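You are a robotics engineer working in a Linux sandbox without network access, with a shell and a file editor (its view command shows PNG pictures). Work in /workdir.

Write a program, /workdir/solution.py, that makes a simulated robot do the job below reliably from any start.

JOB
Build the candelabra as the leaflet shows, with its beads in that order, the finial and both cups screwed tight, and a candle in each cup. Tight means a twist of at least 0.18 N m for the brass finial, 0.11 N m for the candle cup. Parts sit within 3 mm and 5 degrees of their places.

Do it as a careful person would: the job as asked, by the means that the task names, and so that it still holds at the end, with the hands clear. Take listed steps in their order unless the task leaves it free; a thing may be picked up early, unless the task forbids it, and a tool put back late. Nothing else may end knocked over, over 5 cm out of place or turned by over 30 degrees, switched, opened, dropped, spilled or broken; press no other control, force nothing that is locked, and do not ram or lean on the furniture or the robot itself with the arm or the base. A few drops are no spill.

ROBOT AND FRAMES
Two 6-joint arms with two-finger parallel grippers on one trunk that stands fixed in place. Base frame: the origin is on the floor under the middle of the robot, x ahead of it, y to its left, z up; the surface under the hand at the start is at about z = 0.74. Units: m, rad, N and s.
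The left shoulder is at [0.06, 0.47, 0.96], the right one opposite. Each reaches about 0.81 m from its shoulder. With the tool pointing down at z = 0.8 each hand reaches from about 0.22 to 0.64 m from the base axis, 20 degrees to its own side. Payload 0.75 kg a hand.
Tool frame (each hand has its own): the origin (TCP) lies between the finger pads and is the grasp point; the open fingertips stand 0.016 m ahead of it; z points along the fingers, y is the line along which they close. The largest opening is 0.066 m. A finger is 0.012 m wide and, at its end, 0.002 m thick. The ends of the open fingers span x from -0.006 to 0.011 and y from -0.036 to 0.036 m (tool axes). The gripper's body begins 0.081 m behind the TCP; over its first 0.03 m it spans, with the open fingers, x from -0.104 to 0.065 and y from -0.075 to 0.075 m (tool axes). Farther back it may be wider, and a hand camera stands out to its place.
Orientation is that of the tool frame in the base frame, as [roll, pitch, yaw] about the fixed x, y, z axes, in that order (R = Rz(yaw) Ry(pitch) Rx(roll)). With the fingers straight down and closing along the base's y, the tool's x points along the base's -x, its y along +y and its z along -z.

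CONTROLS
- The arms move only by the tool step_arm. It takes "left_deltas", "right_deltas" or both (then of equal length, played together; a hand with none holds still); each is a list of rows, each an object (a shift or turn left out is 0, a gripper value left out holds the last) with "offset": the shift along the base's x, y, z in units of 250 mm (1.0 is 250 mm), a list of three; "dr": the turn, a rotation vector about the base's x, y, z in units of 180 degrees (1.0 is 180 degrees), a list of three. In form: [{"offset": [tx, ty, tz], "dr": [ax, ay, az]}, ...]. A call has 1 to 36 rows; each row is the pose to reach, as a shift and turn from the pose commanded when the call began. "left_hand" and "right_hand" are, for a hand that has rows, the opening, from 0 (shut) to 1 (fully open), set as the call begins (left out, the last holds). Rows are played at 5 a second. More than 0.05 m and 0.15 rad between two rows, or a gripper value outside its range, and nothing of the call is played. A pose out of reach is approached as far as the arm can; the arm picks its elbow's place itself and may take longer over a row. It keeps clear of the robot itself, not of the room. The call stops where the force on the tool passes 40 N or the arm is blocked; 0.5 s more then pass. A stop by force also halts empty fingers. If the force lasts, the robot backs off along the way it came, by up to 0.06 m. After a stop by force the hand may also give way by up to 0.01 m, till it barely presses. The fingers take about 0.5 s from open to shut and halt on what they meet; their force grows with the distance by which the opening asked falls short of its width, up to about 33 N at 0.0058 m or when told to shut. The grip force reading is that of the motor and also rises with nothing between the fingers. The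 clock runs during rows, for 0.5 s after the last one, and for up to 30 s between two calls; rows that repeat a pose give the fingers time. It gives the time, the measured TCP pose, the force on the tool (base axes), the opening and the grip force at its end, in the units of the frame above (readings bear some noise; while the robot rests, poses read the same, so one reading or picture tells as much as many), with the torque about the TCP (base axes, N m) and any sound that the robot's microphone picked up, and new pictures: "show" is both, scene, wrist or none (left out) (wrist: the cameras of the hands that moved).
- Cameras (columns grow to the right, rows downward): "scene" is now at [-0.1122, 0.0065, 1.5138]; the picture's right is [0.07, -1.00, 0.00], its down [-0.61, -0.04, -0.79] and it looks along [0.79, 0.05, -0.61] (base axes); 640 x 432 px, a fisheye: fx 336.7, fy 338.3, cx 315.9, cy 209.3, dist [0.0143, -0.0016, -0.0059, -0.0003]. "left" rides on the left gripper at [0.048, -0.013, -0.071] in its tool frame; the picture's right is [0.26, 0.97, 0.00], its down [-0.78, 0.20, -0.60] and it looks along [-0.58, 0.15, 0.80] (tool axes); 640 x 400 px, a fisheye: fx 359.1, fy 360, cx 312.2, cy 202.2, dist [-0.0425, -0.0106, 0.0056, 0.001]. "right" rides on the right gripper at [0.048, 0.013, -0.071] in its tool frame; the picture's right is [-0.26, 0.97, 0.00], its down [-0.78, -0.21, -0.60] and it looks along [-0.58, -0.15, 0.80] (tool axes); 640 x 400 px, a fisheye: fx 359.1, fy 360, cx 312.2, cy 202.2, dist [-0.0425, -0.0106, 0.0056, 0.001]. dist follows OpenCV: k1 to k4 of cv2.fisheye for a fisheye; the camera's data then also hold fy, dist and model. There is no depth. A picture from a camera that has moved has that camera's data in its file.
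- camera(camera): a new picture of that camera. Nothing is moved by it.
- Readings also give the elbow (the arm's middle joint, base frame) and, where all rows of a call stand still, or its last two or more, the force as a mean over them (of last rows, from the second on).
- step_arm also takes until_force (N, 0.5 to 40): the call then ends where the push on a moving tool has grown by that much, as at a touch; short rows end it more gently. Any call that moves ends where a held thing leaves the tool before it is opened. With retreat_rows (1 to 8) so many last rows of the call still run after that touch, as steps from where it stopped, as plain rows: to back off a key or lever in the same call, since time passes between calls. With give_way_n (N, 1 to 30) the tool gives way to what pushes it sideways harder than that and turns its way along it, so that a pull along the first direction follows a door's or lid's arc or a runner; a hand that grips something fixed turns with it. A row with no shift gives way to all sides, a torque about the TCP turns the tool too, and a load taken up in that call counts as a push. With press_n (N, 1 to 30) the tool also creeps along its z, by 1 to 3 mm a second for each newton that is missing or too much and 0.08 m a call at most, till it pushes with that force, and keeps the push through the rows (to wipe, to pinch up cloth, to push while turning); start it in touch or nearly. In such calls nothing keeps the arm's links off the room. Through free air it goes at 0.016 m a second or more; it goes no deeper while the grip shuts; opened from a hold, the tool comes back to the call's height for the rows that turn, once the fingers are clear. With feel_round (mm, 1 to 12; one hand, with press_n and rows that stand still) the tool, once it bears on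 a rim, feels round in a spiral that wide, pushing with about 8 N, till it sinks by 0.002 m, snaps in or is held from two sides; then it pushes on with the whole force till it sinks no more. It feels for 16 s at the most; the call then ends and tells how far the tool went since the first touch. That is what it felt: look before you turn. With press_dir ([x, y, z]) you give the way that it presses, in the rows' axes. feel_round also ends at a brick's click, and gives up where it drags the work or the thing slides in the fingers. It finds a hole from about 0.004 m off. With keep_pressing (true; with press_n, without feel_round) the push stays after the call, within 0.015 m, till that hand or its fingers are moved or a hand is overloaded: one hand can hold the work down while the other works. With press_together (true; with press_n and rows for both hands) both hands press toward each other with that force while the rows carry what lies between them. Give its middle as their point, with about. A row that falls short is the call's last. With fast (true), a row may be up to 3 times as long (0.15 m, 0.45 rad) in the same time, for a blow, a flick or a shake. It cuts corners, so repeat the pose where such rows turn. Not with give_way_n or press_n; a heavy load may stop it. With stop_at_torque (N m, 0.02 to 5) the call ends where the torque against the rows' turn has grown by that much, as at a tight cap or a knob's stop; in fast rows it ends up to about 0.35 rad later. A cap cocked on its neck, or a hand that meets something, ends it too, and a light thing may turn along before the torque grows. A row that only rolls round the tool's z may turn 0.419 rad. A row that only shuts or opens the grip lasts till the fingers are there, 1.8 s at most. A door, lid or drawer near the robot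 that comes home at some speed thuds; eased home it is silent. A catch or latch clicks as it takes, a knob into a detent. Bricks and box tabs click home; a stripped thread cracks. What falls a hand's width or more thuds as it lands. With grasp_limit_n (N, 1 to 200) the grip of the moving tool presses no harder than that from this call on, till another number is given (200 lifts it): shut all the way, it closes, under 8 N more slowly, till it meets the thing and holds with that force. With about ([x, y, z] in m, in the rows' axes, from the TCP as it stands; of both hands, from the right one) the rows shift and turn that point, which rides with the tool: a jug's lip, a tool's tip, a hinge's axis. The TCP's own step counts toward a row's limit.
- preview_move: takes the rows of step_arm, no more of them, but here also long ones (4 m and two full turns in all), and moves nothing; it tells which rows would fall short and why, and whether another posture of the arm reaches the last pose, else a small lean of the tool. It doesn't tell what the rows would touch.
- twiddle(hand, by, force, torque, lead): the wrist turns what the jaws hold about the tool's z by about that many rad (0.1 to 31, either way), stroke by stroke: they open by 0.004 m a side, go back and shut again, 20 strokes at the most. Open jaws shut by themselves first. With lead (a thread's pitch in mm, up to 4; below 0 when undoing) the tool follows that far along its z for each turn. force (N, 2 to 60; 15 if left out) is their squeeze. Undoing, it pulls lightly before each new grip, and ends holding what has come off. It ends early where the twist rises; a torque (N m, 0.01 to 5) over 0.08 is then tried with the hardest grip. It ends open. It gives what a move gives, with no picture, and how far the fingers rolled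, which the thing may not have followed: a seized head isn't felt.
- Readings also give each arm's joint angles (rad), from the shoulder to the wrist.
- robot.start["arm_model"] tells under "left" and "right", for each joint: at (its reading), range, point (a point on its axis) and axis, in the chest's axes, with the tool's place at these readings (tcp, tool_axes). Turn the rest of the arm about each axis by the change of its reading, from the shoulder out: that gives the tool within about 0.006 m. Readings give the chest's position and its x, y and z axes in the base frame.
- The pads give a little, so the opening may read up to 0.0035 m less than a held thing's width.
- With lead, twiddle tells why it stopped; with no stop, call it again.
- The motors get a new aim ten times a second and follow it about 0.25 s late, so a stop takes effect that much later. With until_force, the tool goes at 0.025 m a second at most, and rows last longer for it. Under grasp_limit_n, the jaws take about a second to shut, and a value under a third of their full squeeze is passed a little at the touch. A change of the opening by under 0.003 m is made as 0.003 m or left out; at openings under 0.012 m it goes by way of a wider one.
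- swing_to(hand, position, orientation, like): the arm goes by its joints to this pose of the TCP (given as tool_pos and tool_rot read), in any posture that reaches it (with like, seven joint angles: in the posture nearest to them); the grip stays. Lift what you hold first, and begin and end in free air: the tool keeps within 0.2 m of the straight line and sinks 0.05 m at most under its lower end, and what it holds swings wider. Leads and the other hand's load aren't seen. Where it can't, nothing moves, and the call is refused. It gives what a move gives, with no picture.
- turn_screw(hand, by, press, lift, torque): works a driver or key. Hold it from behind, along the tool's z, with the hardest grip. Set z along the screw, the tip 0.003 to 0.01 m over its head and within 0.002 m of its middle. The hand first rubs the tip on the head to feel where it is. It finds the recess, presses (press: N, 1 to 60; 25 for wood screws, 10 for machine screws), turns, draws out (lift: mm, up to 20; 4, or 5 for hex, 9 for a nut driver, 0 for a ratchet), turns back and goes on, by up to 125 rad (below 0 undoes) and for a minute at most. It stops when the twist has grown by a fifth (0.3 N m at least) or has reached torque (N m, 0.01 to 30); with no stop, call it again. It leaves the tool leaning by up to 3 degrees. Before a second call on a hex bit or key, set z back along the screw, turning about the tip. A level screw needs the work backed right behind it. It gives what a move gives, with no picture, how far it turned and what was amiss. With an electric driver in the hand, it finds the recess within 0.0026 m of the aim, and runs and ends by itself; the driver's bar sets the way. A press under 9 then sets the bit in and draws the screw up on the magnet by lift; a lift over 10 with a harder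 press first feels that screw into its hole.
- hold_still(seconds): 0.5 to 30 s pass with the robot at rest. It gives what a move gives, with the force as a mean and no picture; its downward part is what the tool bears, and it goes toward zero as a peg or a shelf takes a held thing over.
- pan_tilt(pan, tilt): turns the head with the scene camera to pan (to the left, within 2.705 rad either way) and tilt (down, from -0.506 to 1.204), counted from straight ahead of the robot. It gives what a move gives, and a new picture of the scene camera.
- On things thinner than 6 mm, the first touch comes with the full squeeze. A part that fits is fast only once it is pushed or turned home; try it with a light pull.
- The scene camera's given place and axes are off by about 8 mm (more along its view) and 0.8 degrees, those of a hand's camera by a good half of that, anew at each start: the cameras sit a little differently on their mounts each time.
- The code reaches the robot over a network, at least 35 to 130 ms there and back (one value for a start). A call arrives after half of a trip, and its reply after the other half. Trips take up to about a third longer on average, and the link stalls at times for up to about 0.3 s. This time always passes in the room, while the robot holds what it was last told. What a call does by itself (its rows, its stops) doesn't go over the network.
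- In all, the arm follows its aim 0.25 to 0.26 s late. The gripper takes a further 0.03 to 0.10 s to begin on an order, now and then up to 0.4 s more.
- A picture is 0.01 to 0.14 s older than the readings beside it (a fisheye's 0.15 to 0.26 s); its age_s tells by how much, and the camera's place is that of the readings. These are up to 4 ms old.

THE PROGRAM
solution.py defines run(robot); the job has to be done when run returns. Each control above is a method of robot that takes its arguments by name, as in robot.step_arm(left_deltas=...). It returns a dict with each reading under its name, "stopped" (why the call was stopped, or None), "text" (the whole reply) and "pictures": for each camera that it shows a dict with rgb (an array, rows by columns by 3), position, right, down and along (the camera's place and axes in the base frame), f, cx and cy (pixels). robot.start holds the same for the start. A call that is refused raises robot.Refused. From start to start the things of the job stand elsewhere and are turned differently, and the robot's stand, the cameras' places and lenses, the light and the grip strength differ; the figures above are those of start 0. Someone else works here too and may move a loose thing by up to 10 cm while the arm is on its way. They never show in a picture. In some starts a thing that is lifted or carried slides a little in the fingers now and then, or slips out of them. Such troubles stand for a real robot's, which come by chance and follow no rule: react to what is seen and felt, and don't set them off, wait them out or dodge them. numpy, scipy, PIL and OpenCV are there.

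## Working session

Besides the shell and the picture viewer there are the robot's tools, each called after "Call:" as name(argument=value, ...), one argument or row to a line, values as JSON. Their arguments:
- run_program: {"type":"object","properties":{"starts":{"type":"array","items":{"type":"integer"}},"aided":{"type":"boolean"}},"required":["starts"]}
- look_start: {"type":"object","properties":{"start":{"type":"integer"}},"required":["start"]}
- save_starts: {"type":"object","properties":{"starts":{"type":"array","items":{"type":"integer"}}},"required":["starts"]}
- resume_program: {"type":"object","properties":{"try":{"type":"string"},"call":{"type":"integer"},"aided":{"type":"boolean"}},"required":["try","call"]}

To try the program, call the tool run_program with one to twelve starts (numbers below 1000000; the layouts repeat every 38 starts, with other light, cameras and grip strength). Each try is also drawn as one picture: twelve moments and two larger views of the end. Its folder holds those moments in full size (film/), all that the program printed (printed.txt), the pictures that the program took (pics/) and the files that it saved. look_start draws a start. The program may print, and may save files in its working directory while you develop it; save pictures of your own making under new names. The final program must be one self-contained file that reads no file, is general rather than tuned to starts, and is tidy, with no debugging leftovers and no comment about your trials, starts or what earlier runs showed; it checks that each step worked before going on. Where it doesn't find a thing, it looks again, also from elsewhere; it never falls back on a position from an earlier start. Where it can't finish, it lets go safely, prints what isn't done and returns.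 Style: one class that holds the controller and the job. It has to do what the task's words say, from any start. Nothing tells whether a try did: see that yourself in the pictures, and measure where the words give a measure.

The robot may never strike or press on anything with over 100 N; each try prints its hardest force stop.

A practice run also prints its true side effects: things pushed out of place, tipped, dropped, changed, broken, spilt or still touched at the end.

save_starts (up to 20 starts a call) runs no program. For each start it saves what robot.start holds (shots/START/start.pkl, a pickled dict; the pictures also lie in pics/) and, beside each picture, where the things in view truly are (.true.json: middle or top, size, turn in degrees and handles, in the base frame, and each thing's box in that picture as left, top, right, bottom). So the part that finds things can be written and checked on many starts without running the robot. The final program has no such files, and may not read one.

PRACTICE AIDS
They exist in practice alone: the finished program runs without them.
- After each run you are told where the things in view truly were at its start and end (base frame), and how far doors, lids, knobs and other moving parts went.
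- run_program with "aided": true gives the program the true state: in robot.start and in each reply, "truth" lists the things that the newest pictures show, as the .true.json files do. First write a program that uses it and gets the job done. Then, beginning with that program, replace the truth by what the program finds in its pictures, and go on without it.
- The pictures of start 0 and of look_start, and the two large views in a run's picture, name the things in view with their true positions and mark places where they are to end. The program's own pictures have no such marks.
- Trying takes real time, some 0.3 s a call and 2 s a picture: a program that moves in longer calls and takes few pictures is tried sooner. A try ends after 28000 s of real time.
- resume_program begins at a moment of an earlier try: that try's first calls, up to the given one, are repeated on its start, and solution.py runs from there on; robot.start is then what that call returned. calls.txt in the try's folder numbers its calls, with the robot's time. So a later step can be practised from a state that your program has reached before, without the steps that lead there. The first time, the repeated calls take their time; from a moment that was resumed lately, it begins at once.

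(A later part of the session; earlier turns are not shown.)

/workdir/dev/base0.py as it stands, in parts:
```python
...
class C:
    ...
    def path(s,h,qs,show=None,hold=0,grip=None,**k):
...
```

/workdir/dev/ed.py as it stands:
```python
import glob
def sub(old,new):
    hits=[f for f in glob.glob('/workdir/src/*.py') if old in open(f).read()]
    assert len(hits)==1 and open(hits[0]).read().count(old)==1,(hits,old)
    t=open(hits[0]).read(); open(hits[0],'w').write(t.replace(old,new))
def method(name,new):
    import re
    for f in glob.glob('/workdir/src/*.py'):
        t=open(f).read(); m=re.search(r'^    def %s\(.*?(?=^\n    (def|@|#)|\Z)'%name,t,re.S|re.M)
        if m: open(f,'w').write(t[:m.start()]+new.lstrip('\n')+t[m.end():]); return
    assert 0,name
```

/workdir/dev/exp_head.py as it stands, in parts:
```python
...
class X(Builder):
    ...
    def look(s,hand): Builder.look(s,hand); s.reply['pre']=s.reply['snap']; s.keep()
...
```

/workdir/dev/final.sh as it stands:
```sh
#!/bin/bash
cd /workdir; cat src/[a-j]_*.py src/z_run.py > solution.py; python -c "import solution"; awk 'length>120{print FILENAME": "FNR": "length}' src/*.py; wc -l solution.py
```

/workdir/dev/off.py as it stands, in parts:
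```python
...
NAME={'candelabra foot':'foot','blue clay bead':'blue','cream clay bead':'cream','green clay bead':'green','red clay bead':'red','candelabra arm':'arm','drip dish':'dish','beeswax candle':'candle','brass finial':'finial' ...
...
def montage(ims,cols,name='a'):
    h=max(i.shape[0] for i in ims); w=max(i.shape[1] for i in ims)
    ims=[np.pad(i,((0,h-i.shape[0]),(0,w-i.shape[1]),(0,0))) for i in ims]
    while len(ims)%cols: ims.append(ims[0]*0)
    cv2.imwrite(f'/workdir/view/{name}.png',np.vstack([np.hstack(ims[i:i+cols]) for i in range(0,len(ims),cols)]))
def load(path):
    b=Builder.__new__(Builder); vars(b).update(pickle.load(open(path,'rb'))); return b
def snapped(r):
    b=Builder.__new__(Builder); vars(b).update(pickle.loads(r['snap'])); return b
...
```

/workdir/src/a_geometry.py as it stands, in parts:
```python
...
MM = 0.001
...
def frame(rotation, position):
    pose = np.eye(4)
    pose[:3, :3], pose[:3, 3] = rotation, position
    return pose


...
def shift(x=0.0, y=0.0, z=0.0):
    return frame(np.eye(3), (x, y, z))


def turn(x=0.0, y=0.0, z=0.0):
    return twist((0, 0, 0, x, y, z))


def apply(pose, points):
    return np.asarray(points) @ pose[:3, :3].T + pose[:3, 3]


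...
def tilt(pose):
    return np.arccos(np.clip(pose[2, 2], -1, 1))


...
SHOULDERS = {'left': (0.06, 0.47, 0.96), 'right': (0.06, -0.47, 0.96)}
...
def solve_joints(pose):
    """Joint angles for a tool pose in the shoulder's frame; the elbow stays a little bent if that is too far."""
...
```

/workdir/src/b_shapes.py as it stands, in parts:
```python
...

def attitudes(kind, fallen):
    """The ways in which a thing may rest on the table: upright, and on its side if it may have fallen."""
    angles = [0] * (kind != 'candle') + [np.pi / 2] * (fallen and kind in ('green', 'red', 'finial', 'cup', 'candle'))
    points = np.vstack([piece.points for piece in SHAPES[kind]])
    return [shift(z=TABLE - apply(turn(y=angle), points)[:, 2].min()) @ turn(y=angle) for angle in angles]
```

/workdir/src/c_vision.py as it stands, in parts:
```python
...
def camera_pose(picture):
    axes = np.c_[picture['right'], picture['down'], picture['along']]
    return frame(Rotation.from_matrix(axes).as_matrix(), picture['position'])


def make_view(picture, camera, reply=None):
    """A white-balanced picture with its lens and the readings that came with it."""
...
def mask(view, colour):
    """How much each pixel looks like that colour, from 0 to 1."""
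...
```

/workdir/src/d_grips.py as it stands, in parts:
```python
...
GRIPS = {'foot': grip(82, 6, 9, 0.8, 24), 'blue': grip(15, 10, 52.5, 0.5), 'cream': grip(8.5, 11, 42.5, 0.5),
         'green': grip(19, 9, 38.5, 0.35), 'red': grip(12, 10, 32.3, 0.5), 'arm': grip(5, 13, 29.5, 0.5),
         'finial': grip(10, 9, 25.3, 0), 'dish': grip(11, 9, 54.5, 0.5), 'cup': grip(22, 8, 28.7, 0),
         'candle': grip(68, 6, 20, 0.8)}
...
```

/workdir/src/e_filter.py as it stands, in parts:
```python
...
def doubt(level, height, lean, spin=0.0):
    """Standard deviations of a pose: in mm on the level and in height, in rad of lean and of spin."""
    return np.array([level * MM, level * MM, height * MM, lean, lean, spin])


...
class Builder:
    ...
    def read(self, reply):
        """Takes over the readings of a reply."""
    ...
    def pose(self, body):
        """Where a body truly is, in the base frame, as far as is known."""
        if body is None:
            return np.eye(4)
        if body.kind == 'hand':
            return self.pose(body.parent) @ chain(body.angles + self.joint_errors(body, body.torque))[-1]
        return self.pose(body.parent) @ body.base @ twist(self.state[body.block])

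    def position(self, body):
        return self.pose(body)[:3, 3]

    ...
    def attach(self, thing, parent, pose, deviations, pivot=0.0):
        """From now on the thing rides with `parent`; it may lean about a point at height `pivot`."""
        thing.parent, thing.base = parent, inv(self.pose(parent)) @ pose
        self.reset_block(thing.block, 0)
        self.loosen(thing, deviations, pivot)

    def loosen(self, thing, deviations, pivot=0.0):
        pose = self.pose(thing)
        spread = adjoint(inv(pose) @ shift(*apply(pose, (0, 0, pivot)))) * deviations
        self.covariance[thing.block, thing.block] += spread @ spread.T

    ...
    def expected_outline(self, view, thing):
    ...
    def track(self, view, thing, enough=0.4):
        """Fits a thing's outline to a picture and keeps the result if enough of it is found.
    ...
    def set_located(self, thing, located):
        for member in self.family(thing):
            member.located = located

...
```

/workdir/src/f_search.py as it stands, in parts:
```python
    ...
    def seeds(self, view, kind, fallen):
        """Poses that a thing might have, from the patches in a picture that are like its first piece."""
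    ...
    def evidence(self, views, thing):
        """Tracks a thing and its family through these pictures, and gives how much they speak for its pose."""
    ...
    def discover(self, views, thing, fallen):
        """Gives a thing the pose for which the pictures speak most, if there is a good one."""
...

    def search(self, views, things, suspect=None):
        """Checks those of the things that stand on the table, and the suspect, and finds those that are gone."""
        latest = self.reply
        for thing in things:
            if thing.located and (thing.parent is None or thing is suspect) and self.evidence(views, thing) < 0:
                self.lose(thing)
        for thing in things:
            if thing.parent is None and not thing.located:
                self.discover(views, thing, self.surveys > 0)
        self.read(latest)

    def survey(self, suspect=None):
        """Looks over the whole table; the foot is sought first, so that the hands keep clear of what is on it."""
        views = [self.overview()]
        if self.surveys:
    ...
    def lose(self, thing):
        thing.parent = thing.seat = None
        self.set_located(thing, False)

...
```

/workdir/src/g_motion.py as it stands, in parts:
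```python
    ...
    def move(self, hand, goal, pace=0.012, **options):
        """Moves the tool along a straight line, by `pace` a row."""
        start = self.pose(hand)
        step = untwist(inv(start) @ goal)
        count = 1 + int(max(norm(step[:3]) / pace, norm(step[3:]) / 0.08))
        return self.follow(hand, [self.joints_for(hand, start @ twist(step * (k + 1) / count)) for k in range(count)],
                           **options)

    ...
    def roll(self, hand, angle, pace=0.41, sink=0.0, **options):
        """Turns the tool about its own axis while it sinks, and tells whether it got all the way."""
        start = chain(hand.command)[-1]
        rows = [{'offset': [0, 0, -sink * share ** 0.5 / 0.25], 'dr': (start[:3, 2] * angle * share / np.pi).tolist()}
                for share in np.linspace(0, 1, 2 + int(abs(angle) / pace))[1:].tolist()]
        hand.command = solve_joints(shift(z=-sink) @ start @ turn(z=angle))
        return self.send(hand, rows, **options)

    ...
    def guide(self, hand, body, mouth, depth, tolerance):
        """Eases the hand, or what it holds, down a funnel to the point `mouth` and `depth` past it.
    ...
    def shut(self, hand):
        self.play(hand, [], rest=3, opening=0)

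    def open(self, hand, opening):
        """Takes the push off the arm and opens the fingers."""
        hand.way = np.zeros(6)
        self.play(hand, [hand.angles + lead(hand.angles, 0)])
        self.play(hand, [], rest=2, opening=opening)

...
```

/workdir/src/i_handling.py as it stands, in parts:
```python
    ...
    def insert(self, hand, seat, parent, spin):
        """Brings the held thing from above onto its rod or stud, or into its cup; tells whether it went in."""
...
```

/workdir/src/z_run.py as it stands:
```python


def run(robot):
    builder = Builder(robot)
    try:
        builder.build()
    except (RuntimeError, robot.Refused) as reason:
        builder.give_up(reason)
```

View /workdir/view/a.png

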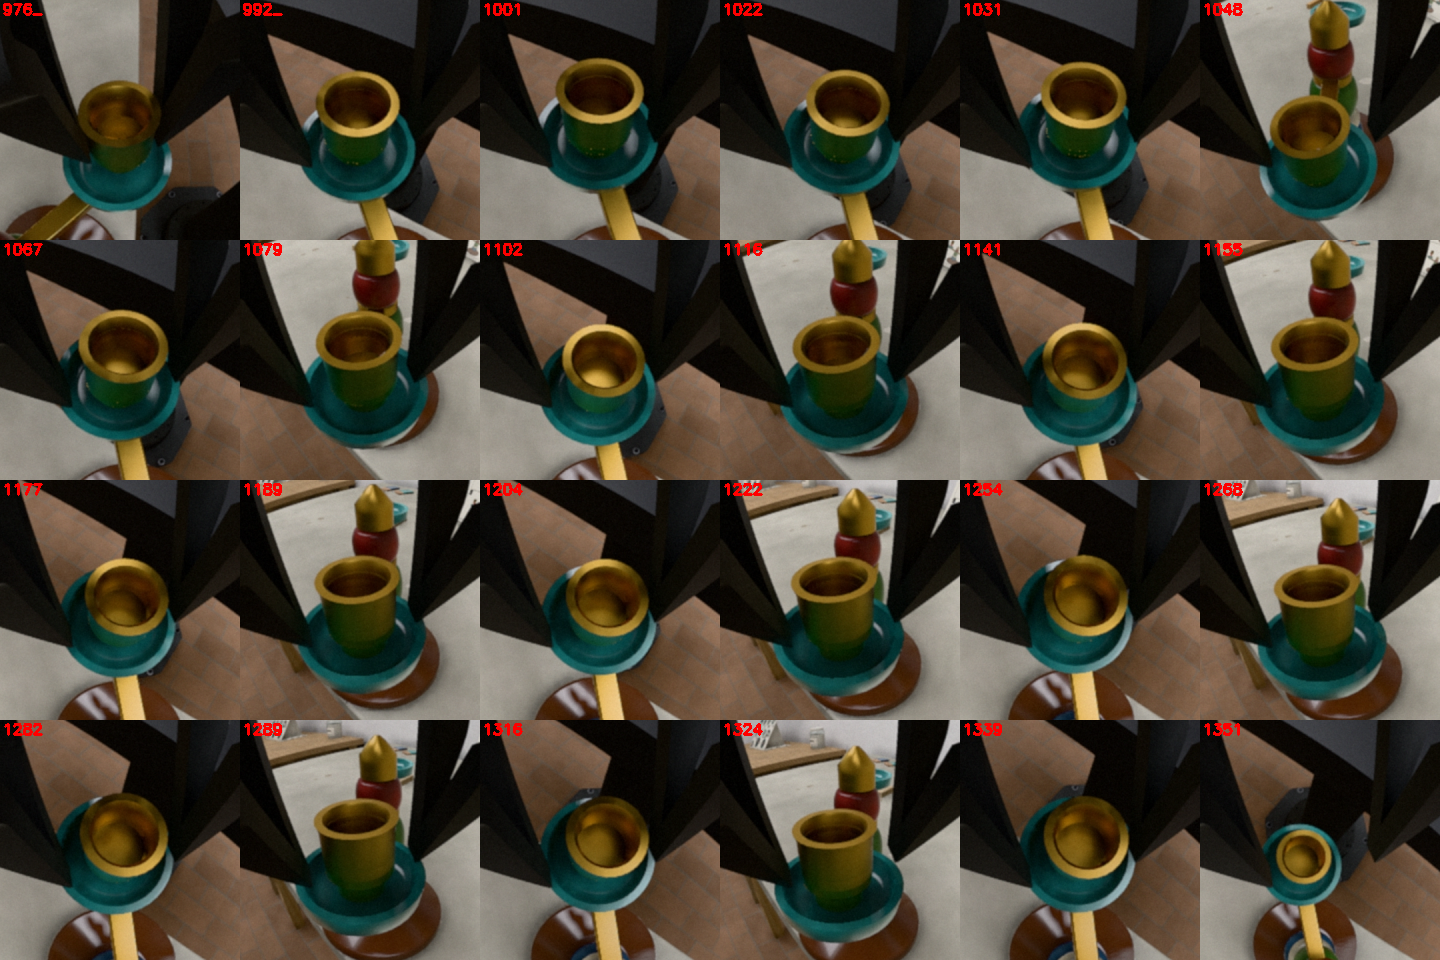

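```bash
cd /workdir; cat > dev/poses.py <<'E'
exec(open('/workdir/dev/off.py').read())
import json,os
d,h,n=sys.argv[1],sys.argv[2],int(sys.argv[3])
L=pickle.load(open('/workdir/runs/030_start104/log.pkl','rb')); s=L[0]
tool=frame(Rotation.from_euler('xyz',s[h+'_tool_rot']).as_matrix(),s[h+'_tool_pos']); M=inv(tool)@camera_pose(s['pictures'][h])
fs=sorted(glob.glob(f'/workdir/runs/{d}/pics/*_{h}.json'),key=lambda f:int(os.path.basename(f).split('_')[0]))[-n:]
np.set_printoptions(precision=2)
for f in fs:
    T=camera_pose(json.load(open(f)))@inv(M); print(os.path.basename(f)[:4],(T[:3,3]*1e3).round(1),np.degrees(np.arcsin(T[:2,2])).round(1),solve_joints(inv(shift(*SHOULDERS[h]))@T))
E
python dev/poses.py 029_start104 right 27; awk '$1>=940 && $1<=1065 {d=$2-p; printf "%s:%.1f ",$1,d} {p=$2}' runs/029_start104/calls.txt; cat dev/calls.py
```

```text
958_ [ 404.3 -192.5  789.9] [2.2 0.2] [ 0.69  0.55  1.73 -0.03  0.83 -0.08]
970_ [ 404.2 -189.9  811.6] [ 1.4 -0.4] [ 0.69  0.52  1.69 -0.03  0.92 -0.08]
972_ [310.   41.1 939.2] [1.4 3.6] [1.11 0.79 0.74 0.01 1.54 2.34]
976_ [303.2  53.4 904.9] [1.1 3. ] [1.13 0.86 0.73 0.   1.49 2.36]
992_ [306.7  54.5 894.2] [2.1 4.2] [ 1.13  0.85  0.8  -0.    1.42 -2.86]
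1001 [304.6  55.5 886.9] [1.7 4.2] [ 1.13  0.85  0.81  0.    1.4  -2.85]
1022 [298.4  54.2 892.3] [2.  6.3] [ 1.14  0.79  0.91  0.01  1.33 -2.85]
1031 [297.3  57.9 888. ] [1.8 7. ] [ 1.14  0.8   0.9   0.02  1.31 -2.85]
1048 [290.5  54.6 898.3] [2.4 7.6] [1.15 0.75 0.96 0.02 1.29 0.  ]
1067 [288.2  53.3 887.2] [3.  7.4] [ 1.16  0.75  1.    0.    1.25 -2.85]
1079 [285.7  52.7 887.9] [3.6 9. ] [ 1.16  0.72  1.06  0.    1.19 -0.01]
1102 [288.8  50.7 895.9] [ 4.9 10.4] [ 1.16  0.68  1.1  -0.01  1.16 -2.85]
1116 [287.9  53.4 888.7] [ 5.3 11.6] [ 1.16  0.68  1.13 -0.    1.11 -0.01]
1141 [287.6  48.9 894.7] [ 6.4 12.7] [ 1.16  0.64  1.19 -0.02  1.07 -2.85]
1155 [288.3  52.2 889.1] [ 7.3 13.7] [ 1.17  0.65  1.2  -0.03  1.02 -0.  ]
1177 [288.4  50.4 895.1] [ 8.2 15. ] [ 1.17  0.62  1.24 -0.04  0.99 -2.86]
1189 [285.5  51.2 889.8] [ 8.6 15.6] [ 1.17  0.61  1.27 -0.04  0.95 -0.  ]
1204 [288.   50.6 896.1] [ 9.2 16.3] [ 1.17  0.6   1.28 -0.05  0.94 -2.85]
1222 [285.2  52.7 889.5] [ 9.9 17.4] [ 1.18  0.59  1.31 -0.06  0.89 -0.  ]
1254 [287.   52.  894.7] [10.9 19.1] [ 1.18  0.57  1.35 -0.07  0.84 -2.85]
1268 [285.1  53.  892.8] [11.5 19.5] [ 1.18  0.57  1.36 -0.08  0.82 -0.01]
1282 [285.8  51.4 891.7] [11.7 19.3] [ 1.18  0.57  1.37 -0.09  0.82 -2.85]
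1289 [285.3  51.  890.6] [11.7 19.6] [ 1.18  0.56  1.38 -0.08  0.81 -0.01]
1316 [288.3  48.5 895.9] [12.9 21. ] [ 1.18  0.54  1.41 -0.1   0.77 -2.85]
1324 [287.1  50.2 894.3] [13.3 21.6] [ 1.19  0.54  1.42 -0.11  0.74 -0.01]
1339 [287.   49.7 895.1] [13.6 21.4] [ 1.19  0.53  1.42 -0.12  0.75 -2.86]
1351 [286.   52.2 946.4] [14.1 22. ] [ 1.19  0.48  1.34 -0.12  0.87 -2.79]
940:3.5 941:0.8 942:0.9 943:0.8 944:0.8 945:1.5 946:4.6 947:0.8 948:1.2 949:3.5 950:0.8 951:0.9 952:0.8 953:0.8 954:0.8 955:0.9 956:0.8 957:0.8 958:0.8 959:0.9 960:0.8 961:0.8 962:0.9 963:0.8 964:0.8 965:1.4 966:4.7 967:0.9 968:1.2 969:3.4 970:0.8 971:1.0 972:0.8 973:0.8 974:1.5 975:4.6 976:0.8 977:1.2 978:3.5 979:0.8 980:0.9 981:0.8 982:0.9 983:0.8 984:1.0 985:1.0 986:0.9 987:0.8 988:0.9 989:0.8 990:0.8 991:1.4 992:6.0 993:0.8 994:1.2 995:0.8 996:0.9 997:1.0 998:0.8 999:0.9 1000:0.9 1001:0.9 1002:1.4 1003:0.8 1004:0.8 1005:0.9 1006:1.0 1007:0.8 1008:0.9 1009:1.1 1010:0.9 1011:0.8 1012:0.8 1013:1.3 1014:2.2 1015:0.8 1016:0.9 1017:0.9 1018:0.8 1019:0.8 1020:0.8 1021:1.4 1022:1.2 1023:0.8 1024:1.2 1025:2.0 1026:0.8 1027:1.1 1028:0.9 1029:0.8 1030:0.8 1031:0.8 1032:0.8 1033:0.9 1034:0.8 1035:0.8 1036:1.4 1037:0.9 1038:0.8 1039:0.8 1040:0.8 1041:0.9 1042:0.9 1043:0.9 1044:0.9 1045:1.0 1046:0.8 1047:1.2 1048:2.2 1049:0.8 1050:1.0 1051:0.8 1052:0.8 1053:0.8 1054:0.9 1055:0.8 1056:0.8 1057:0.8 1058:1.5 1059:1.6 1060:0.8 1061:1.2 1062:2.2 1063:0.8 1064:1.0 1065:0.8 # usage: calls.py run a b [thing name]
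exec(open('/workdir/dev/off.py').read())
L=pickle.load(open(f'/workdir/runs/{sys.argv[1]}/log.pkl','rb'))
for r in L:
    if not int(sys.argv[2])<=r['n']<=int(sys.argv[3]): continue
    c,k=r['call']; h=k.get('hand') or ('left' if 'left_deltas' in k else 'right')
    T=[(np.round(np.array(a['centre'])*1e3).astype(int).tolist(),a['yaw'],a['tilt']) for a in r.get('truth',[]) if NAME.get(a['name']) in sys.argv[4:]] if r['pictures'] else ''
    print(r['n'],'/'.join([t for t in dict.fromkeys(r['tag']) if t not in('play','follow','nudge')][-2:]),np.array(r[h+'_tool_pos'])*1e3,f"{r[h+'_joint angles'][-1]:.2f}",np.round(r[h+'_wrist_force']).astype(int),r[h+'_torque'][2],f"g{r[h+'_finger_gap']*1e3:.1f}/{r[h+'_finger_force']:.0f}",'STOP' if r['stopped'] else '',T)
```

```bash
cd /workdir; cat > dev/torq.py <<'E'
exec(open('/workdir/dev/off.py').read())
for d in sorted(sum([glob.glob(f'/workdir/runs/{a}_*') for a in sys.argv[1:]],[])):
    try: L=pickle.load(open(d+'/log.pkl','rb'))
    except Exception: continue
    out=[]; cur=[]
    for r in L+[{'tag':[],'pictures':{}}]:
        if 'snap' in r: sn=r
        if 'tighten' in r['tag']: cur.append(r)
        elif cur:
            k=cur[0]['call'][1]; h='left' if 'left_deltas' in k else 'right'
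            z=[-Rotation.from_euler('xyz',a[h+'_tool_rot']).as_matrix()[:,2] for a in cur]; t=[np.array(a[h+'_torque']) for a in cur]
            b=snapped(sn); H=[x for x in b.hands if x.name==h][0]
            out.append(f"{'F' if norm(k[h+'_deltas'][0]['dr'])>.016 else 'c'}[{np.degrees(np.arccos(z[-1][2])):.0f}/{180-np.degrees(tilt(b.pose(H))):.0f}] z{t[-1][2]*100:.0f}: "+' '.join(f'{a@b*100:.0f}' for a,b in zip(t,z))); cur=[]
    print(d[-7:],' | '.join(out))
E
export OMP_NUM_THREADS=1; python dev/torq.py 026 028 030
```

```text
_start0 F[5/2] z-2: 3 14 15 24 29 29 -18 -2 | F[3/1] z0: 26 34 -14 -0 | F[4/1] z-2: 24 33 -10 -2
start12 F[4/1] z-1: 17 16 18 25 26 19 11 11 -11 -2 -1 | c[5/2] z-2: -6 -3 -2 19 12 13 20 29 23 17 16 -7 4 -2 | c[6/2] z0: -2 -4 -2 21 15 11 18 23 29 7 14 -4 0 | F[3/1] z-7: 21 32 -11 -7 | F[3/1] z-5: 26 29 -16 -5
start14 F[7/2] z-1: 20 27 31 29 -12 -1 | F[5/1] z-1: 25 34 -23 -0 | F[4/2] z0: 24 31 -13 0
start15 F[3/2] z-1: 14 16 18 23 25 31 -8 -1 | F[5/0] z-1: 24 32 -16 -2 | F[2/1] z3: 24 32 -27 3
start21 F[7/5] z-2: 0 1 4 5 9 9 9 11 -2 1 -1 | c[7/6] z-1: 4 4 3 5 2 4 7 12 4 -3 -2 0 | c[8/6] z-3: -9 5 -2 3 6 5 5 7 8 -7 -2
start27 F[3/3] z3: 12 18 20 27 35 -12 4 | F[1/1] z0: 20 29 31 -17 0 | F[2/1] z-1: 19 25 31 -15 -1
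start31 F[4/1] z1: 18 25 29 31 -18 -0
start34 F[1/2] z-3: 13 18 15 23 21 12 17 12 -17 2 -3 | c[2/4] z-1: 2 0 0 1 5 3 2 4 -1 -2 2 5 0 17 11 14 22 23 16 14 14 -6 -3 -1 | c[2/4] z1: -2 -3 17 15 8 12 25 27 18 15 -9 1 | F[3/1] z-4: 16 22 31 -12 -4 | F[3/2] z0: 21 21 27 -10 0
_start7 F[6/1] z4: 11 17 18 23 25 31 -18 3 | F[2/1] z1: 21 31 -21 1 | F[4/0] z-2: 26 32 -14 -3
_start9 F[3/1] z-1: 8 11 12 16 14 14 18 14 -16 -0 -1 | c[2/3] z0: 2 -3 1 2 -2 -0 1 2 1 5 -3 -5 0 -2 13 14 19 28 25 17 13 25 -16 2 -1 | c[2/3] z-1: -3 17 18 24 34 -12 -1 | F[1/0] z2: 20 26 33 -16 2 | F[2/0] z1: 24 36 -13 1
start16 F[2/2] z33: 18 19 29 26 33 | c[6/3] z34: 23 34 | c[4/3] z26: 17 17 22 27
start22 
_start3 F[8/7] z3: 12 13 10 13 8 7 5 8 4 | F[9/9] z25: 20 20 22 20 24 22 33 34 29 | F[10/10] z25: 28 29 39 32 37 32 32 29 32 | F[10/10] z28: 26 24 34 32 37 34 | c[3/2] z26: 20 26 | c[2/2] z28: 18 22 28
start59 
tart104 F[4/4] z22: 14 14 17 22 24 31 26 25 23 | F[6/5] z31: 31 33 | c[4/2] z25: 21 27 | c[3/0] z29: 20 29
start30 F[1/2] z19: 12 16 12 18 19 19 21 18 19 | F[3/3] z33: 28 22 14 26 34 | c[2/2] z28: 22 28 | c[0/2] z31: 14 22 31
start32 F[3/3] z20: 18 10 12 18 21 24 21 31 21 | F[4/4] z16: 12 16 20 21 22 23 24 22 16 | F[6/6] z17: 30 17 15 12 16 15 25 24 17 | c[3/3] z26: 19 20 18 20 22 21 27 | c[3/2] z30: 23 17 20 29
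start33 F[7/4] z26: 7 14 17 23 19 19 25 26 29 | F[8/5] z31: 12 24 18 19 25 29 35 | c[7/3] z31: 24 30 | c[8/5] z23: 23 24 26
```

```bash
cd /workdir; cat > solution.py <<'E'
import numpy as np
from scipy.spatial.transform import Rotation
def run(robot):
    def show(r,t):
        z=Rotation.from_euler('xyz',r['right_tool_rot']).as_matrix()[:,2]
        print(t,np.round(np.array(r['right_tool_pos'])*1e3).tolist(),r['right_joint angles'][-1],np.round(r['right_wrist_force']).tolist(),r['right_torque'],round(float(-z@r['right_torque']),2),r['right_finger_gap'],r['right_finger_force']); return z
    z=show(robot.start,'s')
    for i in range(14):
        z=show(robot.step_arm(right_deltas=[{'offset':[0,0,-.0003/.25*(i<9)],'dr':(z*.04/np.pi).tolist()}]),i)
E
```

```text
(no output)
```

Call:
resume_program(
  try="029_start104",
  call=1036,
)

```text
start 104: the program ran to its end; ended at 1334 s after 14 calls; force stops 0; side effects: candle cup1 is still touched; picture: runs/031_start104/film.png
truly, at the start (base frame, m): candelabra foot middle [0.507, 0.091, 0.818], turned -93.0 degrees; blue clay bead middle [0.597, 0.222, 0.755], turned -26.0 degrees; cream clay bead middle [0.351, 0.332, 0.748], turned 15.0 degrees; green clay bead middle [0.4, 0.236, 0.759], turned -110.0 degrees; candelabra arm middle [0.584, 0.426, 0.753], turned 156.0 degrees; red clay bead middle [0.483, 0.281, 0.752], turned 40.0 degrees; drip dish middle [0.331, 0.077, 0.746], turned 16.0 degrees; beeswax candle middle [0.512, -0.131, 0.795], turned -99.0 degrees; drip dish middle [0.509, -0.035, 0.746], turned -57.0 degrees; beeswax candle middle [0.502, -0.2, 0.795], turned -99.0 degrees; brass finial middle [0.636, 0.037, 0.756], turned -115.0 degrees; candle cup middle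 [0.629, -0.057, 0.757], turned -32.0 degrees; candle cup middle [0.404, -0.198, 0.757], turned -28.0 degrees; candle block middle [0.507, -0.166, 0.753], turned -99.0 degrees
truly, at the end (base frame, m): candelabra foot middle [0.352, 0.102, 0.818], turned -94.0 degrees; blue clay bead middle [0.352, 0.103, 0.783], turned -15.0 degrees; cream clay bead middle [0.352, 0.102, 0.806], turned -20.0 degrees; green clay bead middle [0.353, 0.103, 0.833], turned -146.0 degrees; candelabra arm middle [0.353, 0.103, 0.863], turned 46.0 degrees; red clay bead middle [0.353, 0.103, 0.872], turned 5.0 degrees; drip dish middle [0.412, 0.163, 0.866], turned 21.0 degrees; beeswax candle middle [0.512, -0.131, 0.795], turned -99.0 degrees; drip dish middle [0.293, 0.041, 0.866], turned 32.0 degrees; beeswax candle middle [0.502, -0.2, 0.795], turned -99.0 degrees; brass finial middle [0.353, 0.102, 0.9], turned 83.0 degrees; candle cup middle [0.629, -0.057, 0.757], turned -32.0 degrees; candle cup middle [0.293, 0.042, 0.881], turned 53.0 degrees; candle block middle [0.507, -0.166, 0.753], turned -99.0 degrees
s [287.0, 54.0, 892.0] -0.009 [3.0, 10.0, -1.0] [-0.23, 0.04, -0.02] -0.01 0.0288 32.7
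0 [287.0, 54.0, 892.0] 0.014 [2.0, 6.0, -0.0] [-0.18, -0.43, 0.01] 0.1 0.0288 32.7
1 [287.0, 54.0, 892.0] 0.063 [2.0, 7.0, 0.0] [-0.18, -0.32, 0.01] 0.08 0.0288 33.5
2 [287.0, 53.0, 892.0] 0.101 [2.0, 6.0, 0.0] [-0.25, -0.4, 0.06] 0.15 0.0288 33.4
3 [287.0, 53.0, 892.0] 0.14 [3.0, 9.0, 0.0] [-0.39, -0.32, 0.0] 0.09 0.0288 32.9
4 [287.0, 53.0, 892.0] 0.187 [3.0, 6.0, -1.0] [-0.23, -0.39, 0.02] 0.11 0.029 33.4
5 [287.0, 53.0, 893.0] 0.225 [3.0, 8.0, 1.0] [-0.4, -0.34, 0.01] 0.11 0.029 32.9
6 [287.0, 53.0, 893.0] 0.272 [3.0, 9.0, 0.0] [-0.45, -0.31, 0.01] 0.1 0.029 32.9
7 [287.0, 53.0, 893.0] 0.314 [2.0, 8.0, 0.0] [-0.46, -0.41, 0.02] 0.13 0.029 33.2
8 [287.0, 53.0, 892.0] 0.347 [3.0, 8.0, 0.0] [-0.42, -0.35, 0.02] 0.12 0.029 32.8
9 [287.0, 53.0, 892.0] 0.389 [1.0, 5.0, 0.0] [-0.27, -0.46, 0.0] 0.11 0.029 33.6
10 [287.0, 52.0, 893.0] 0.433 [0.0, -0.0, 0.0] [-0.3, -0.49, 0.03] 0.15 0.029 33.0
11 [287.0, 52.0, 893.0] 0.476 [2.0, 6.0, 0.0] [-0.49, -0.34, 0.01] 0.12 0.029 33.3
12 [287.0, 52.0, 893.0] 0.513 [1.0, 3.0, 0.0] [-0.49, -0.35, 0.04] 0.15 0.029 33.0
13 [287.0, 51.0, 892.0] 0.555 [-0.0, -4.0, -1.0] [-0.37, -0.39, 0.07] 0.17 0.029 33.7
```

```bash
cd /workdir; python - <<'E'
import sys; sys.path.insert(0,'dev')
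from ed import *
method('regrip','''
    def regrip(self, hand, thing, roll):
        """With open fingers round a part on its thread: rolls back, centres on the part and shuts on it.

        The soft wrist gives a little in each stroke, so the tool is also stood upright again.
        """
        part, pose = GRIPS[thing.kind], self.pose(hand)
        self.loosen(self.foot, doubt(1, 0, 0, 0.04))
        self.loosen(thing, doubt(0, 0.8, 0))
        lean = np.cross(pose[:3, 2], (0, 0, -1))
        low = self.position(thing)[2] + part.height + part.depth - pose[2, 3]
        if norm(lean) > 0.03 or low > 3 * MM:
            self.move(hand, frame((turn(*lean) @ pose)[:3, :3], pose[:3, 3] + (0, 0, low + 2 * MM)))
        self.roll(hand, roll - hand.command[5])
        self.look(hand)
        self.guide(hand, hand, apply(self.pose(thing), (0, 0, part.height + part.depth)), 0, 0.8 * MM)
        self.shut(hand)
        return abs(hand.gap - part.width) < 3 * MM
''')
E
dev/final.sh; cat dev/show.py; export OMP_NUM_THREADS=1; python - <<'E'
exec(open('/workdir/dev/off.py').read())
for d,a,b in (('028_start22',577,660),('028_start16',0,2000)):
    L=pickle.load(open(f'runs/{d}/log.pkl','rb'))
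    if d[-2:]=='22': print([(r['n'],r['tag'][-4],[(t['yaw'],t['tilt']) for t in r['truth'] if 'finial' in t['name']]) for r in L if r['pictures'] and a<=r['n']<=b])
print(L[0]['truth'][0])
E
grep -n -i -E 'finial' runs/028_start16/steps.txt | cut -c1-150 | head -20
```

```text
src/e_filter.py: 147: 123
src/h_planning.py: 100: 121
src/h_planning.py: 104: 121
1471 solution.py
# usage: show.py run cols zoom tag|n ...
exec(open('/workdir/dev/off.py').read())
L=pickle.load(open(glob.glob(f'/workdir/runs/{sys.argv[1]}*/log.pkl')[0],'rb')); sel=sys.argv[4:]
rg=[tuple(map(int,a.split('-'))) for a in sel if '-' in a]
montage([shown(r,float(sys.argv[3])) for r in L if 'snap' in r and (r.get('tag') in sel or str(r['n']) in sel or any(a<=r['n']<=b for a,b in rg))],int(sys.argv[2]))
[(581, 'locate', [(-142.0, 128)]), (583, 'photograph', [(-142.0, 128)]), (585, 'photograph', [(-142.0, 128)]), (587, 'photograph', [(-142.0, 128)]), (589, 'photograph', [(-142.0, 128)]), (591, 'photograph', [(-142.0, 128)]), (593, 'photograph', [(-142.0, 128)]), (596, 'photograph', [(-142.0, 128)]), (598, 'photograph', [(-142.0, 128)]), (600, 'photograph', [(-142.0, 128)]), (602, 'photograph', [(-142.0, 128)]), (604, 'photograph', [(-142.0, 128)]), (606, 'photograph', [(-142.0, 128)]), (609, 'photograph', [(-142.0, 128)]), (611, 'photograph', [(-142.0, 128)]), (621, 'photograph', [(-145.0, 127)]), (623, 'photograph', [(91.0, 37)]), (640, 'photograph', [(89.0, 46)]), (642, 'photograph', [(89.0, 46)]), (653, 'photograph', [(90.0, 45)]), (655, 'photograph', [(86.0, 46)]), (657, 'photograph', [(98.0, 44)])]
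{'name': 'candelabra foot', 'centre': [0.449, 0.152, 0.818], 'size': [0.128, 0.128, 0.157], 'yaw': 92.0, 'tilt': 0, 'foot_top_z': [0.74, 0.897]}
36: 584 == finial t=697 real=583 cpu=45
37: 600 pick finial left 0.0 [259.2 -63.3 740. ] calls 16 gap 24.8 found 0.85 [-1.   0.3 10.1] [ 0.6 -0.7] roll 1.47
38: 604 DROP FAIL finial 0.84
39: 634 SURVEY None 55s missing [] [('finial', [284.0, -60.0, 753.0], 90)]
40: 681 SURVEY finial 41s missing [] []
41: 681 PICKFAIL finial right -1.57 [283.6 -60.  753. ] calls 47 gap 66.0 found 0.36 False roll 0.0
42: 730 SURVEY finial 39s missing [] []
43: 730 PICKFAIL finial right 1.57 [283.6 -60.  753. ] calls 49 gap 65.6 found 0.47 False roll 0.0
44: 782 SURVEY finial 38s missing [] []
45: 782 PICKFAIL finial right -1.57 [284.6 -60.9 753. ] calls 52 gap 65.6 found 0.37 False roll 0.01
46: 829 SURVEY finial 50s missing [] [('finial', [268.0, -41.0, 753.0], 90)]
47: 829 PICKFAIL finial right 1.57 [282.8 -60.1 753. ] calls 47 gap 65.6 found 0.41 False roll 0.01
48: 880 SURVEY finial 50s missing [] []
49: 880 PICKFAIL finial right 1.57 [267.9 -40.7 753. ] calls 51 gap 65.6 found 0.39 False roll 0.0
50: 895 pick finial left 1.57 [265.7 -30.8 753. ] calls 15 gap 24.8 found 0.76 [-2.8  0.9  9.9] [-78.6   0.7] roll -0.34
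51: 910 put finial [369.1 299.9 753. ]
52: 930 pick finial left 0.8 [369.1 299.9 753. ] calls 20 gap 24.8 found 0.87 [-0.1 -0.   8. ] [-45.8  -0. ] roll 0.15
53: 944 put finial [371.3 299.7 740. ]
54: 961 pick finial left 0.0 [371.3 299.7 740. ] calls 17 gap 24.8 found 0.83 [0.1 0.1 7.3] [ 1.4 -1.1] roll 0.13
58:1063 mounted finial found 0.79 [0.  0.  0.4] T(336,114,884 y158 t0) T(336,114,740 y90 t0)
```

```bash
cd /workdir; python - <<'E'
import sys; sys.path.insert(0,'dev')
from ed import *
sub('''}


def attitudes(kind, fallen):
    """The ways in which a thing may rest on the table: upright, and on its side if it may have fallen."""
    angles = [0] * (kind != 'candle') + [np.pi / 2] * (fallen and kind in ('green', 'red', 'finial', 'cup', 'candle'))
''','''}
# The tilts, in degrees, at which a part that has fallen over comes to rest; the finial also lies on its cone.
TOPPLED = {'green': [90], 'red': [90], 'finial': [126, 90], 'cup': [90], 'candle': [90]}


def attitudes(kind, fallen):
    """The ways in which a thing may rest on the table: upright, and on its side if it may have fallen."""
    angles = np.radians([0] * (kind != 'candle') + TOPPLED.get(kind, []) * fallen)
''')
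method('search','''
    def search(self, views, things, suspect=None):
        """Checks those of the things that stand on the table, and the suspect, and finds those that are gone."""
        latest = self.reply
        if suspect and suspect.parent is None and suspect.kind in TOPPLED:
            self.lose(suspect)
        for thing in things:
            if thing.located and (thing.parent is None or thing is suspect) and self.evidence(views, thing) < 0:
                self.lose(thing)
        for thing in things:
            if thing.parent is None and not thing.located:
                self.discover(views, thing, self.surveys > 0)
        self.read(latest)
''')
E
cat > dev/redisc.py <<'E'
# re-discovers all loose toppling kinds in each later survey of the runs, and compares with the truth
exec(open('/workdir/dev/off.py').read())
for d in sorted(sum([glob.glob(f'/workdir/runs/{a}*') for a in sys.argv[1:]],[])):
    try: L=pickle.load(open(d+'/log.pkl','rb'))
    except Exception: continue
    P=[r for r in L if r['pictures'] and r['n']>35]
    for i,r in enumerate(P):
        if 'scene' not in r['pictures']: continue
        Q=list(itertools.takewhile(lambda q:'close_views' in q['tag'],P[i+1:]))
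        if not Q: continue
        b=snapped(Q[-1]); b.reply=Q[-1]
        V=[make_view(r['pictures']['scene'],b.head,r)]+[make_view(p,[h for h in b.hands if h.name==c][0].camera,q) for q in Q for c,p in q['pictures'].items()]
        T={(NAME.get(t['name']),)+tuple(t['centre']):t for q in [r]+Q for t in q['truth'] if NAME.get(t['name']) in TOPPLED and t['foot_top_z'][0]<.744}
        S=[t for t in b.stock if t.kind in TOPPLED and t.parent is None]
        if not any(t['tilt']>20 for t in T.values()) and i%3: continue
        for t in S: b.lose(t)
        b.search(V,b.stock); out=[]
        for k,t in T.items():
            c=[s for s in S if s.kind==k[0] and s.located]
            mid=lambda s: apply(b.pose(s),(0,0,max(p.points[:,2].max() for p in s.pieces)/2))
            if not c: out.append(f"{k[0]}:t{t['tilt']}:NONE@{k[1:3]}"); continue
            s=min(c,key=lambda s:norm(mid(s)-k[1:])); e=norm(mid(s)[:2]-k[1:3])*1e3; a=np.degrees(tilt(b.pose(s)))
            if t['tilt']>5 or a>5 or e>12:
                f=[]
                for v in V: b.read(v.reply); f.append(b.track(v,s,np.inf))
                out.append(f"{k[0]}:t{t['tilt']}/{a:.0f}:e{e:.0f}:f{np.mean([x for x in f if x is not None]):.2f}")
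        print(d[-11:],r['n'],len(T),*out,flush=True)
E
export OMP_NUM_THREADS=1 OPENBLAS_NUM_THREADS=1; (timeout 550 python dev/redisc.py 028_ 030_ > /tmp/a.txt 2>&1 & timeout 550 python dev/redisc.py 027_ > /tmp/b.txt 2>&1; wait); cat /tmp/a.txt /tmp/b.txt
```

```text
028_start16 37 5 cup:t0/0:e61:f0.86
028_start16 285 5 green:t180/0:e8:f0.96
028_start16 608 3 finial:t128/126:e8:f0.96
028_start16 655 3 finial:t127/126:e9:f0.98
028_start16 704 3 finial:t127/126:e8:f1.00
028_start16 756 3 finial:t128/126:e8:f0.96
028_start16 803 3 finial:t128/126:e8:f0.89
```

```bash
cd /workdir; export OMP_NUM_THREADS=1 OPENBLAS_NUM_THREADS=1; head -8 runs/028_start16/steps.txt | cut -c1-200; cat > /tmp/t.py <<'E'
exec(open('/workdir/dev/off.py').read())
L=pickle.load(open('runs/028_start16/log.pkl','rb'))
P=[r for r in L if r['pictures'] and r['n']>35]; i=[k for k,r in enumerate(P) if r['n']==37][0]; r=P[i]
Q=list(itertools.takewhile(lambda q:'close_views' in q['tag'],P[i+1:]))
b=snapped(Q[-1]); b.reply=Q[-1]
V=[make_view(r['pictures']['scene'],b.head,r)]+[make_view(p,[h for h in b.hands if h.name==c][0].camera,q) for q in Q for c,p in q['pictures'].items()]
print({(NAME.get(t['name']),)+tuple(t['centre']) for q in [r]+Q for t in q['truth'] if NAME.get(t['name']) in TOPPLED})
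S=[t for t in b.stock if t.kind in TOPPLED and t.parent is None]
for t in S: b.lose(t)
for t in S:
    t0=time.process_time(); t1=time.time(); b.discover(V,t,True); print(t.kind,t.located,b.position(t)*1e3,np.degrees(tilt(b.pose(t))).round(),round(time.process_time()-t0),round(time.time()-t1),t.located and b.evidence(V,t))
E
python /tmp/t.py; uptime
```

```text
  31 SURVEY None 54s missing [] []
  31 == blue t=56 real=54 cpu=17
  63 SURVEY foot 38s missing [] [('foot', [412.0, 213.0, 740.0], 0)]
  63 slid [448.4 159.7 740. ] [335. 120. 740.] 0 [411.9 213.2 740. ] 0.01 T(412,206,740 y92 t0)
  78 pick green left 0.0 [312.7 217.3 740. ] calls 15 gap 38.4 found 0.74 [1.5 0.1 9. ] [ 8.5 -2.9] roll -0.01
  90 put green [280.2 240.8 740. ]
 114 slid [412.2 213.4 740. ] [335. 120. 740.] 0 [337.8 121.5 740. ] 0.78 T(337,115,740 y94 t0)
 130 pick blue left 0.2 [431.4  38.1 740. ] calls 16 gap 52.4 found 0.85 [ 2.3 -0.1  8. ] [-9.7 -0. ] roll 0.15
{('finial', 0.256, -0.069, 0.756), ('red', 0.232, 0.182, 0.752), ('candle', 0.539, -0.127, 0.795), ('cup', 0.316, -0.051, 0.757), ('cup', 0.342, -0.113, 0.757), ('candle', 0.532, -0.197, 0.795), ('green', 0.312, 0.21, 0.759)}
green True [311.4 218.7 740. ] 0.0 2 2 2.6553529816864057
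red True [231.  189.9 740. ] 0.0 3 3 2.636225805125508
cup True [ 341.3 -104.9  740. ] 0.0 30 30 2.728199283461756
cup True [314.8 -43.2 740. ] 0.0 30 31 2.495704278136027
finial True [255.1 -61.4 740. ] 0.0 30 30 2.7787959753379488
 00:14:29 up 11:29,  0 users,  load average: 0.94, 0.86, 0.51
```

```bash
cd /workdir; export OMP_NUM_THREADS=1 OPENBLAS_NUM_THREADS=1; head -9 /tmp/t.py > /tmp/u.py; cat >> /tmp/u.py <<'E'
for t in b.stock:
    if t.located and t.parent is None:
        e=b.evidence(V,t); print(t.kind,round(e,1),end='; ')
        if e<0: b.lose(t)
print()
for t in b.stock:
  if t.parent is None and not t.located:
    b.discover(V,t,True); f=[]
    for v in V: b.read(v.reply); x=b.track(v,t,np.inf); f.append('-' if x is None else round(float(x),1))
    print(t.kind,t.located,b.position(t)*1e3,np.degrees(tilt(b.pose(t))).round(),*f)
E
python /tmp/u.py | tail -n +2
```

```text
foot 4.8; blue 2.9; dish 4.3; dish 2.6; block 5.0; leaflet 3.1; arm 2.5; cream 2.8; rest 2.8; 
green True [312.7 218.  740. ] 0.0 0.9 - 1.0 1.0 - - 0.8 - 0.0 - - 0.9 0.9
red True [232.5 189.2 740. ] 0.0 0.9 - 1.0 0.9 - - - - 0.9 - - 0.9 0.5
cup True [ 343.3 -105.6  740. ] 0.0 0.8 - - - 0.9 - - - 1.0 - 0.9 0.8 0.8
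cup True [ 155.3 -471.8  755.4] 90.0 - - - - - - - - - 0.6 - - -
finial True [257.4 -62.3 740. ] 0.0 1.0 - - - - 1.0 - 1.0 1.0 - 1.0 - -
```

```bash
cd /workdir; export OMP_NUM_THREADS=1 OPENBLAS_NUM_THREADS=1; head -9 /tmp/t.py > /tmp/u.py; cat >> /tmp/u.py <<'E'
for t in b.stock:
    if t.located and t.parent is None: b.evidence(V,t)
for t in S[:3]: b.discover(V,t,True)
t=S[3]; st,cv=b.state.copy(),b.covariance.copy()
for i,v in enumerate(V):
    b.state=st.copy()
    for pose in list(b.seeds(v,'cup',False)):
        if norm(pose[:2,3]-(.315,-.043))>.06: continue
        b.state,b.covariance=st.copy(),cv.copy(); b.attach(t,None,pose,doubt(20,0,0,.2)); b.set_located(t,True); f=[]
        for w in [v]+[o for o in V if o is not v]: b.read(w.reply); x=b.track(w,t); f.append('-' if x is None else round(float(x),1))
        print(i,pose[:2,3]*1e3,b.position(t)*1e3,*f); b.set_located(t,False)
b.state,b.covariance=st.copy(),cv.copy(); b.attach(t,None,shift(.316,-.044,.74),doubt(2,0,0,.2)); b.set_located(t,True); ims=[]
for v in V:
    b.read(v.reply); x=b.track(v,t)
    if x is None: continue
    c=b.expected_outline(v,t).pixels.mean(0).astype(int); im=np.clip(v.rgb[...,::-1]*185,0,255).astype(np.uint8); m=np.dstack([(mask(v,'mirror')>.5).astype(np.uint8)*255]*3)
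    ims.append(cv2.resize(np.vstack([np.pad(a,((50,50),(50,50),(0,0)))[c[1]:c[1]+100,c[0]:c[0]+100] for a in (im,m)]),None,fx=1.6,fy=1.6)); print(V.index(v) if 0 else '',round(x,2),end=' ')
montage(ims,len(ims))
E
python /tmp/u.py | tail -n +2
```

```text
0 [314.1 -42. ] [258.4 -60.5 740. ] 0.5 - - - - 0.3 - 0.3 0.3 - 0.3 - -
5 [262.9 -56.2] [257.4 -62.5 740. ] 0.5 0.4 - - - - - 0.5 0.3 - 0.4 - -
5 [318.7 -39.2] [316.9 -43.7 740. ] 0.9 0.5 - - - - - 0.8 0.9 - 0.9 0.7 0.6
7 [313.8 -47.3] [255.9 -81.9 740. ] 0.4 0.3 - - - - 0.1 - 0.3 - 0.3 - -
8 [312.5 -44. ] [316.9 -43.8 740. ] 0.8 0.6 - - - - 1.0 - 0.8 - 0.9 0.7 0.6
10 [316.9 -44.7] [316.9 -43.8 740. ] 0.9 0.5 - - - - 0.9 - 0.8 0.8 - 0.7 0.5
11 [336.6 -97. ] [336.6 -97.  740. ] 0.3 - - - - - - - 0.3 - - - -
11 [319.2 -47.8] [316.9 -43.9 740. ] 0.6 0.6 - - - - 0.9 - 0.8 1.0 - 0.9 0.6
 0.58  0.96  0.79  0.86  0.89  0.69  0.59 
```

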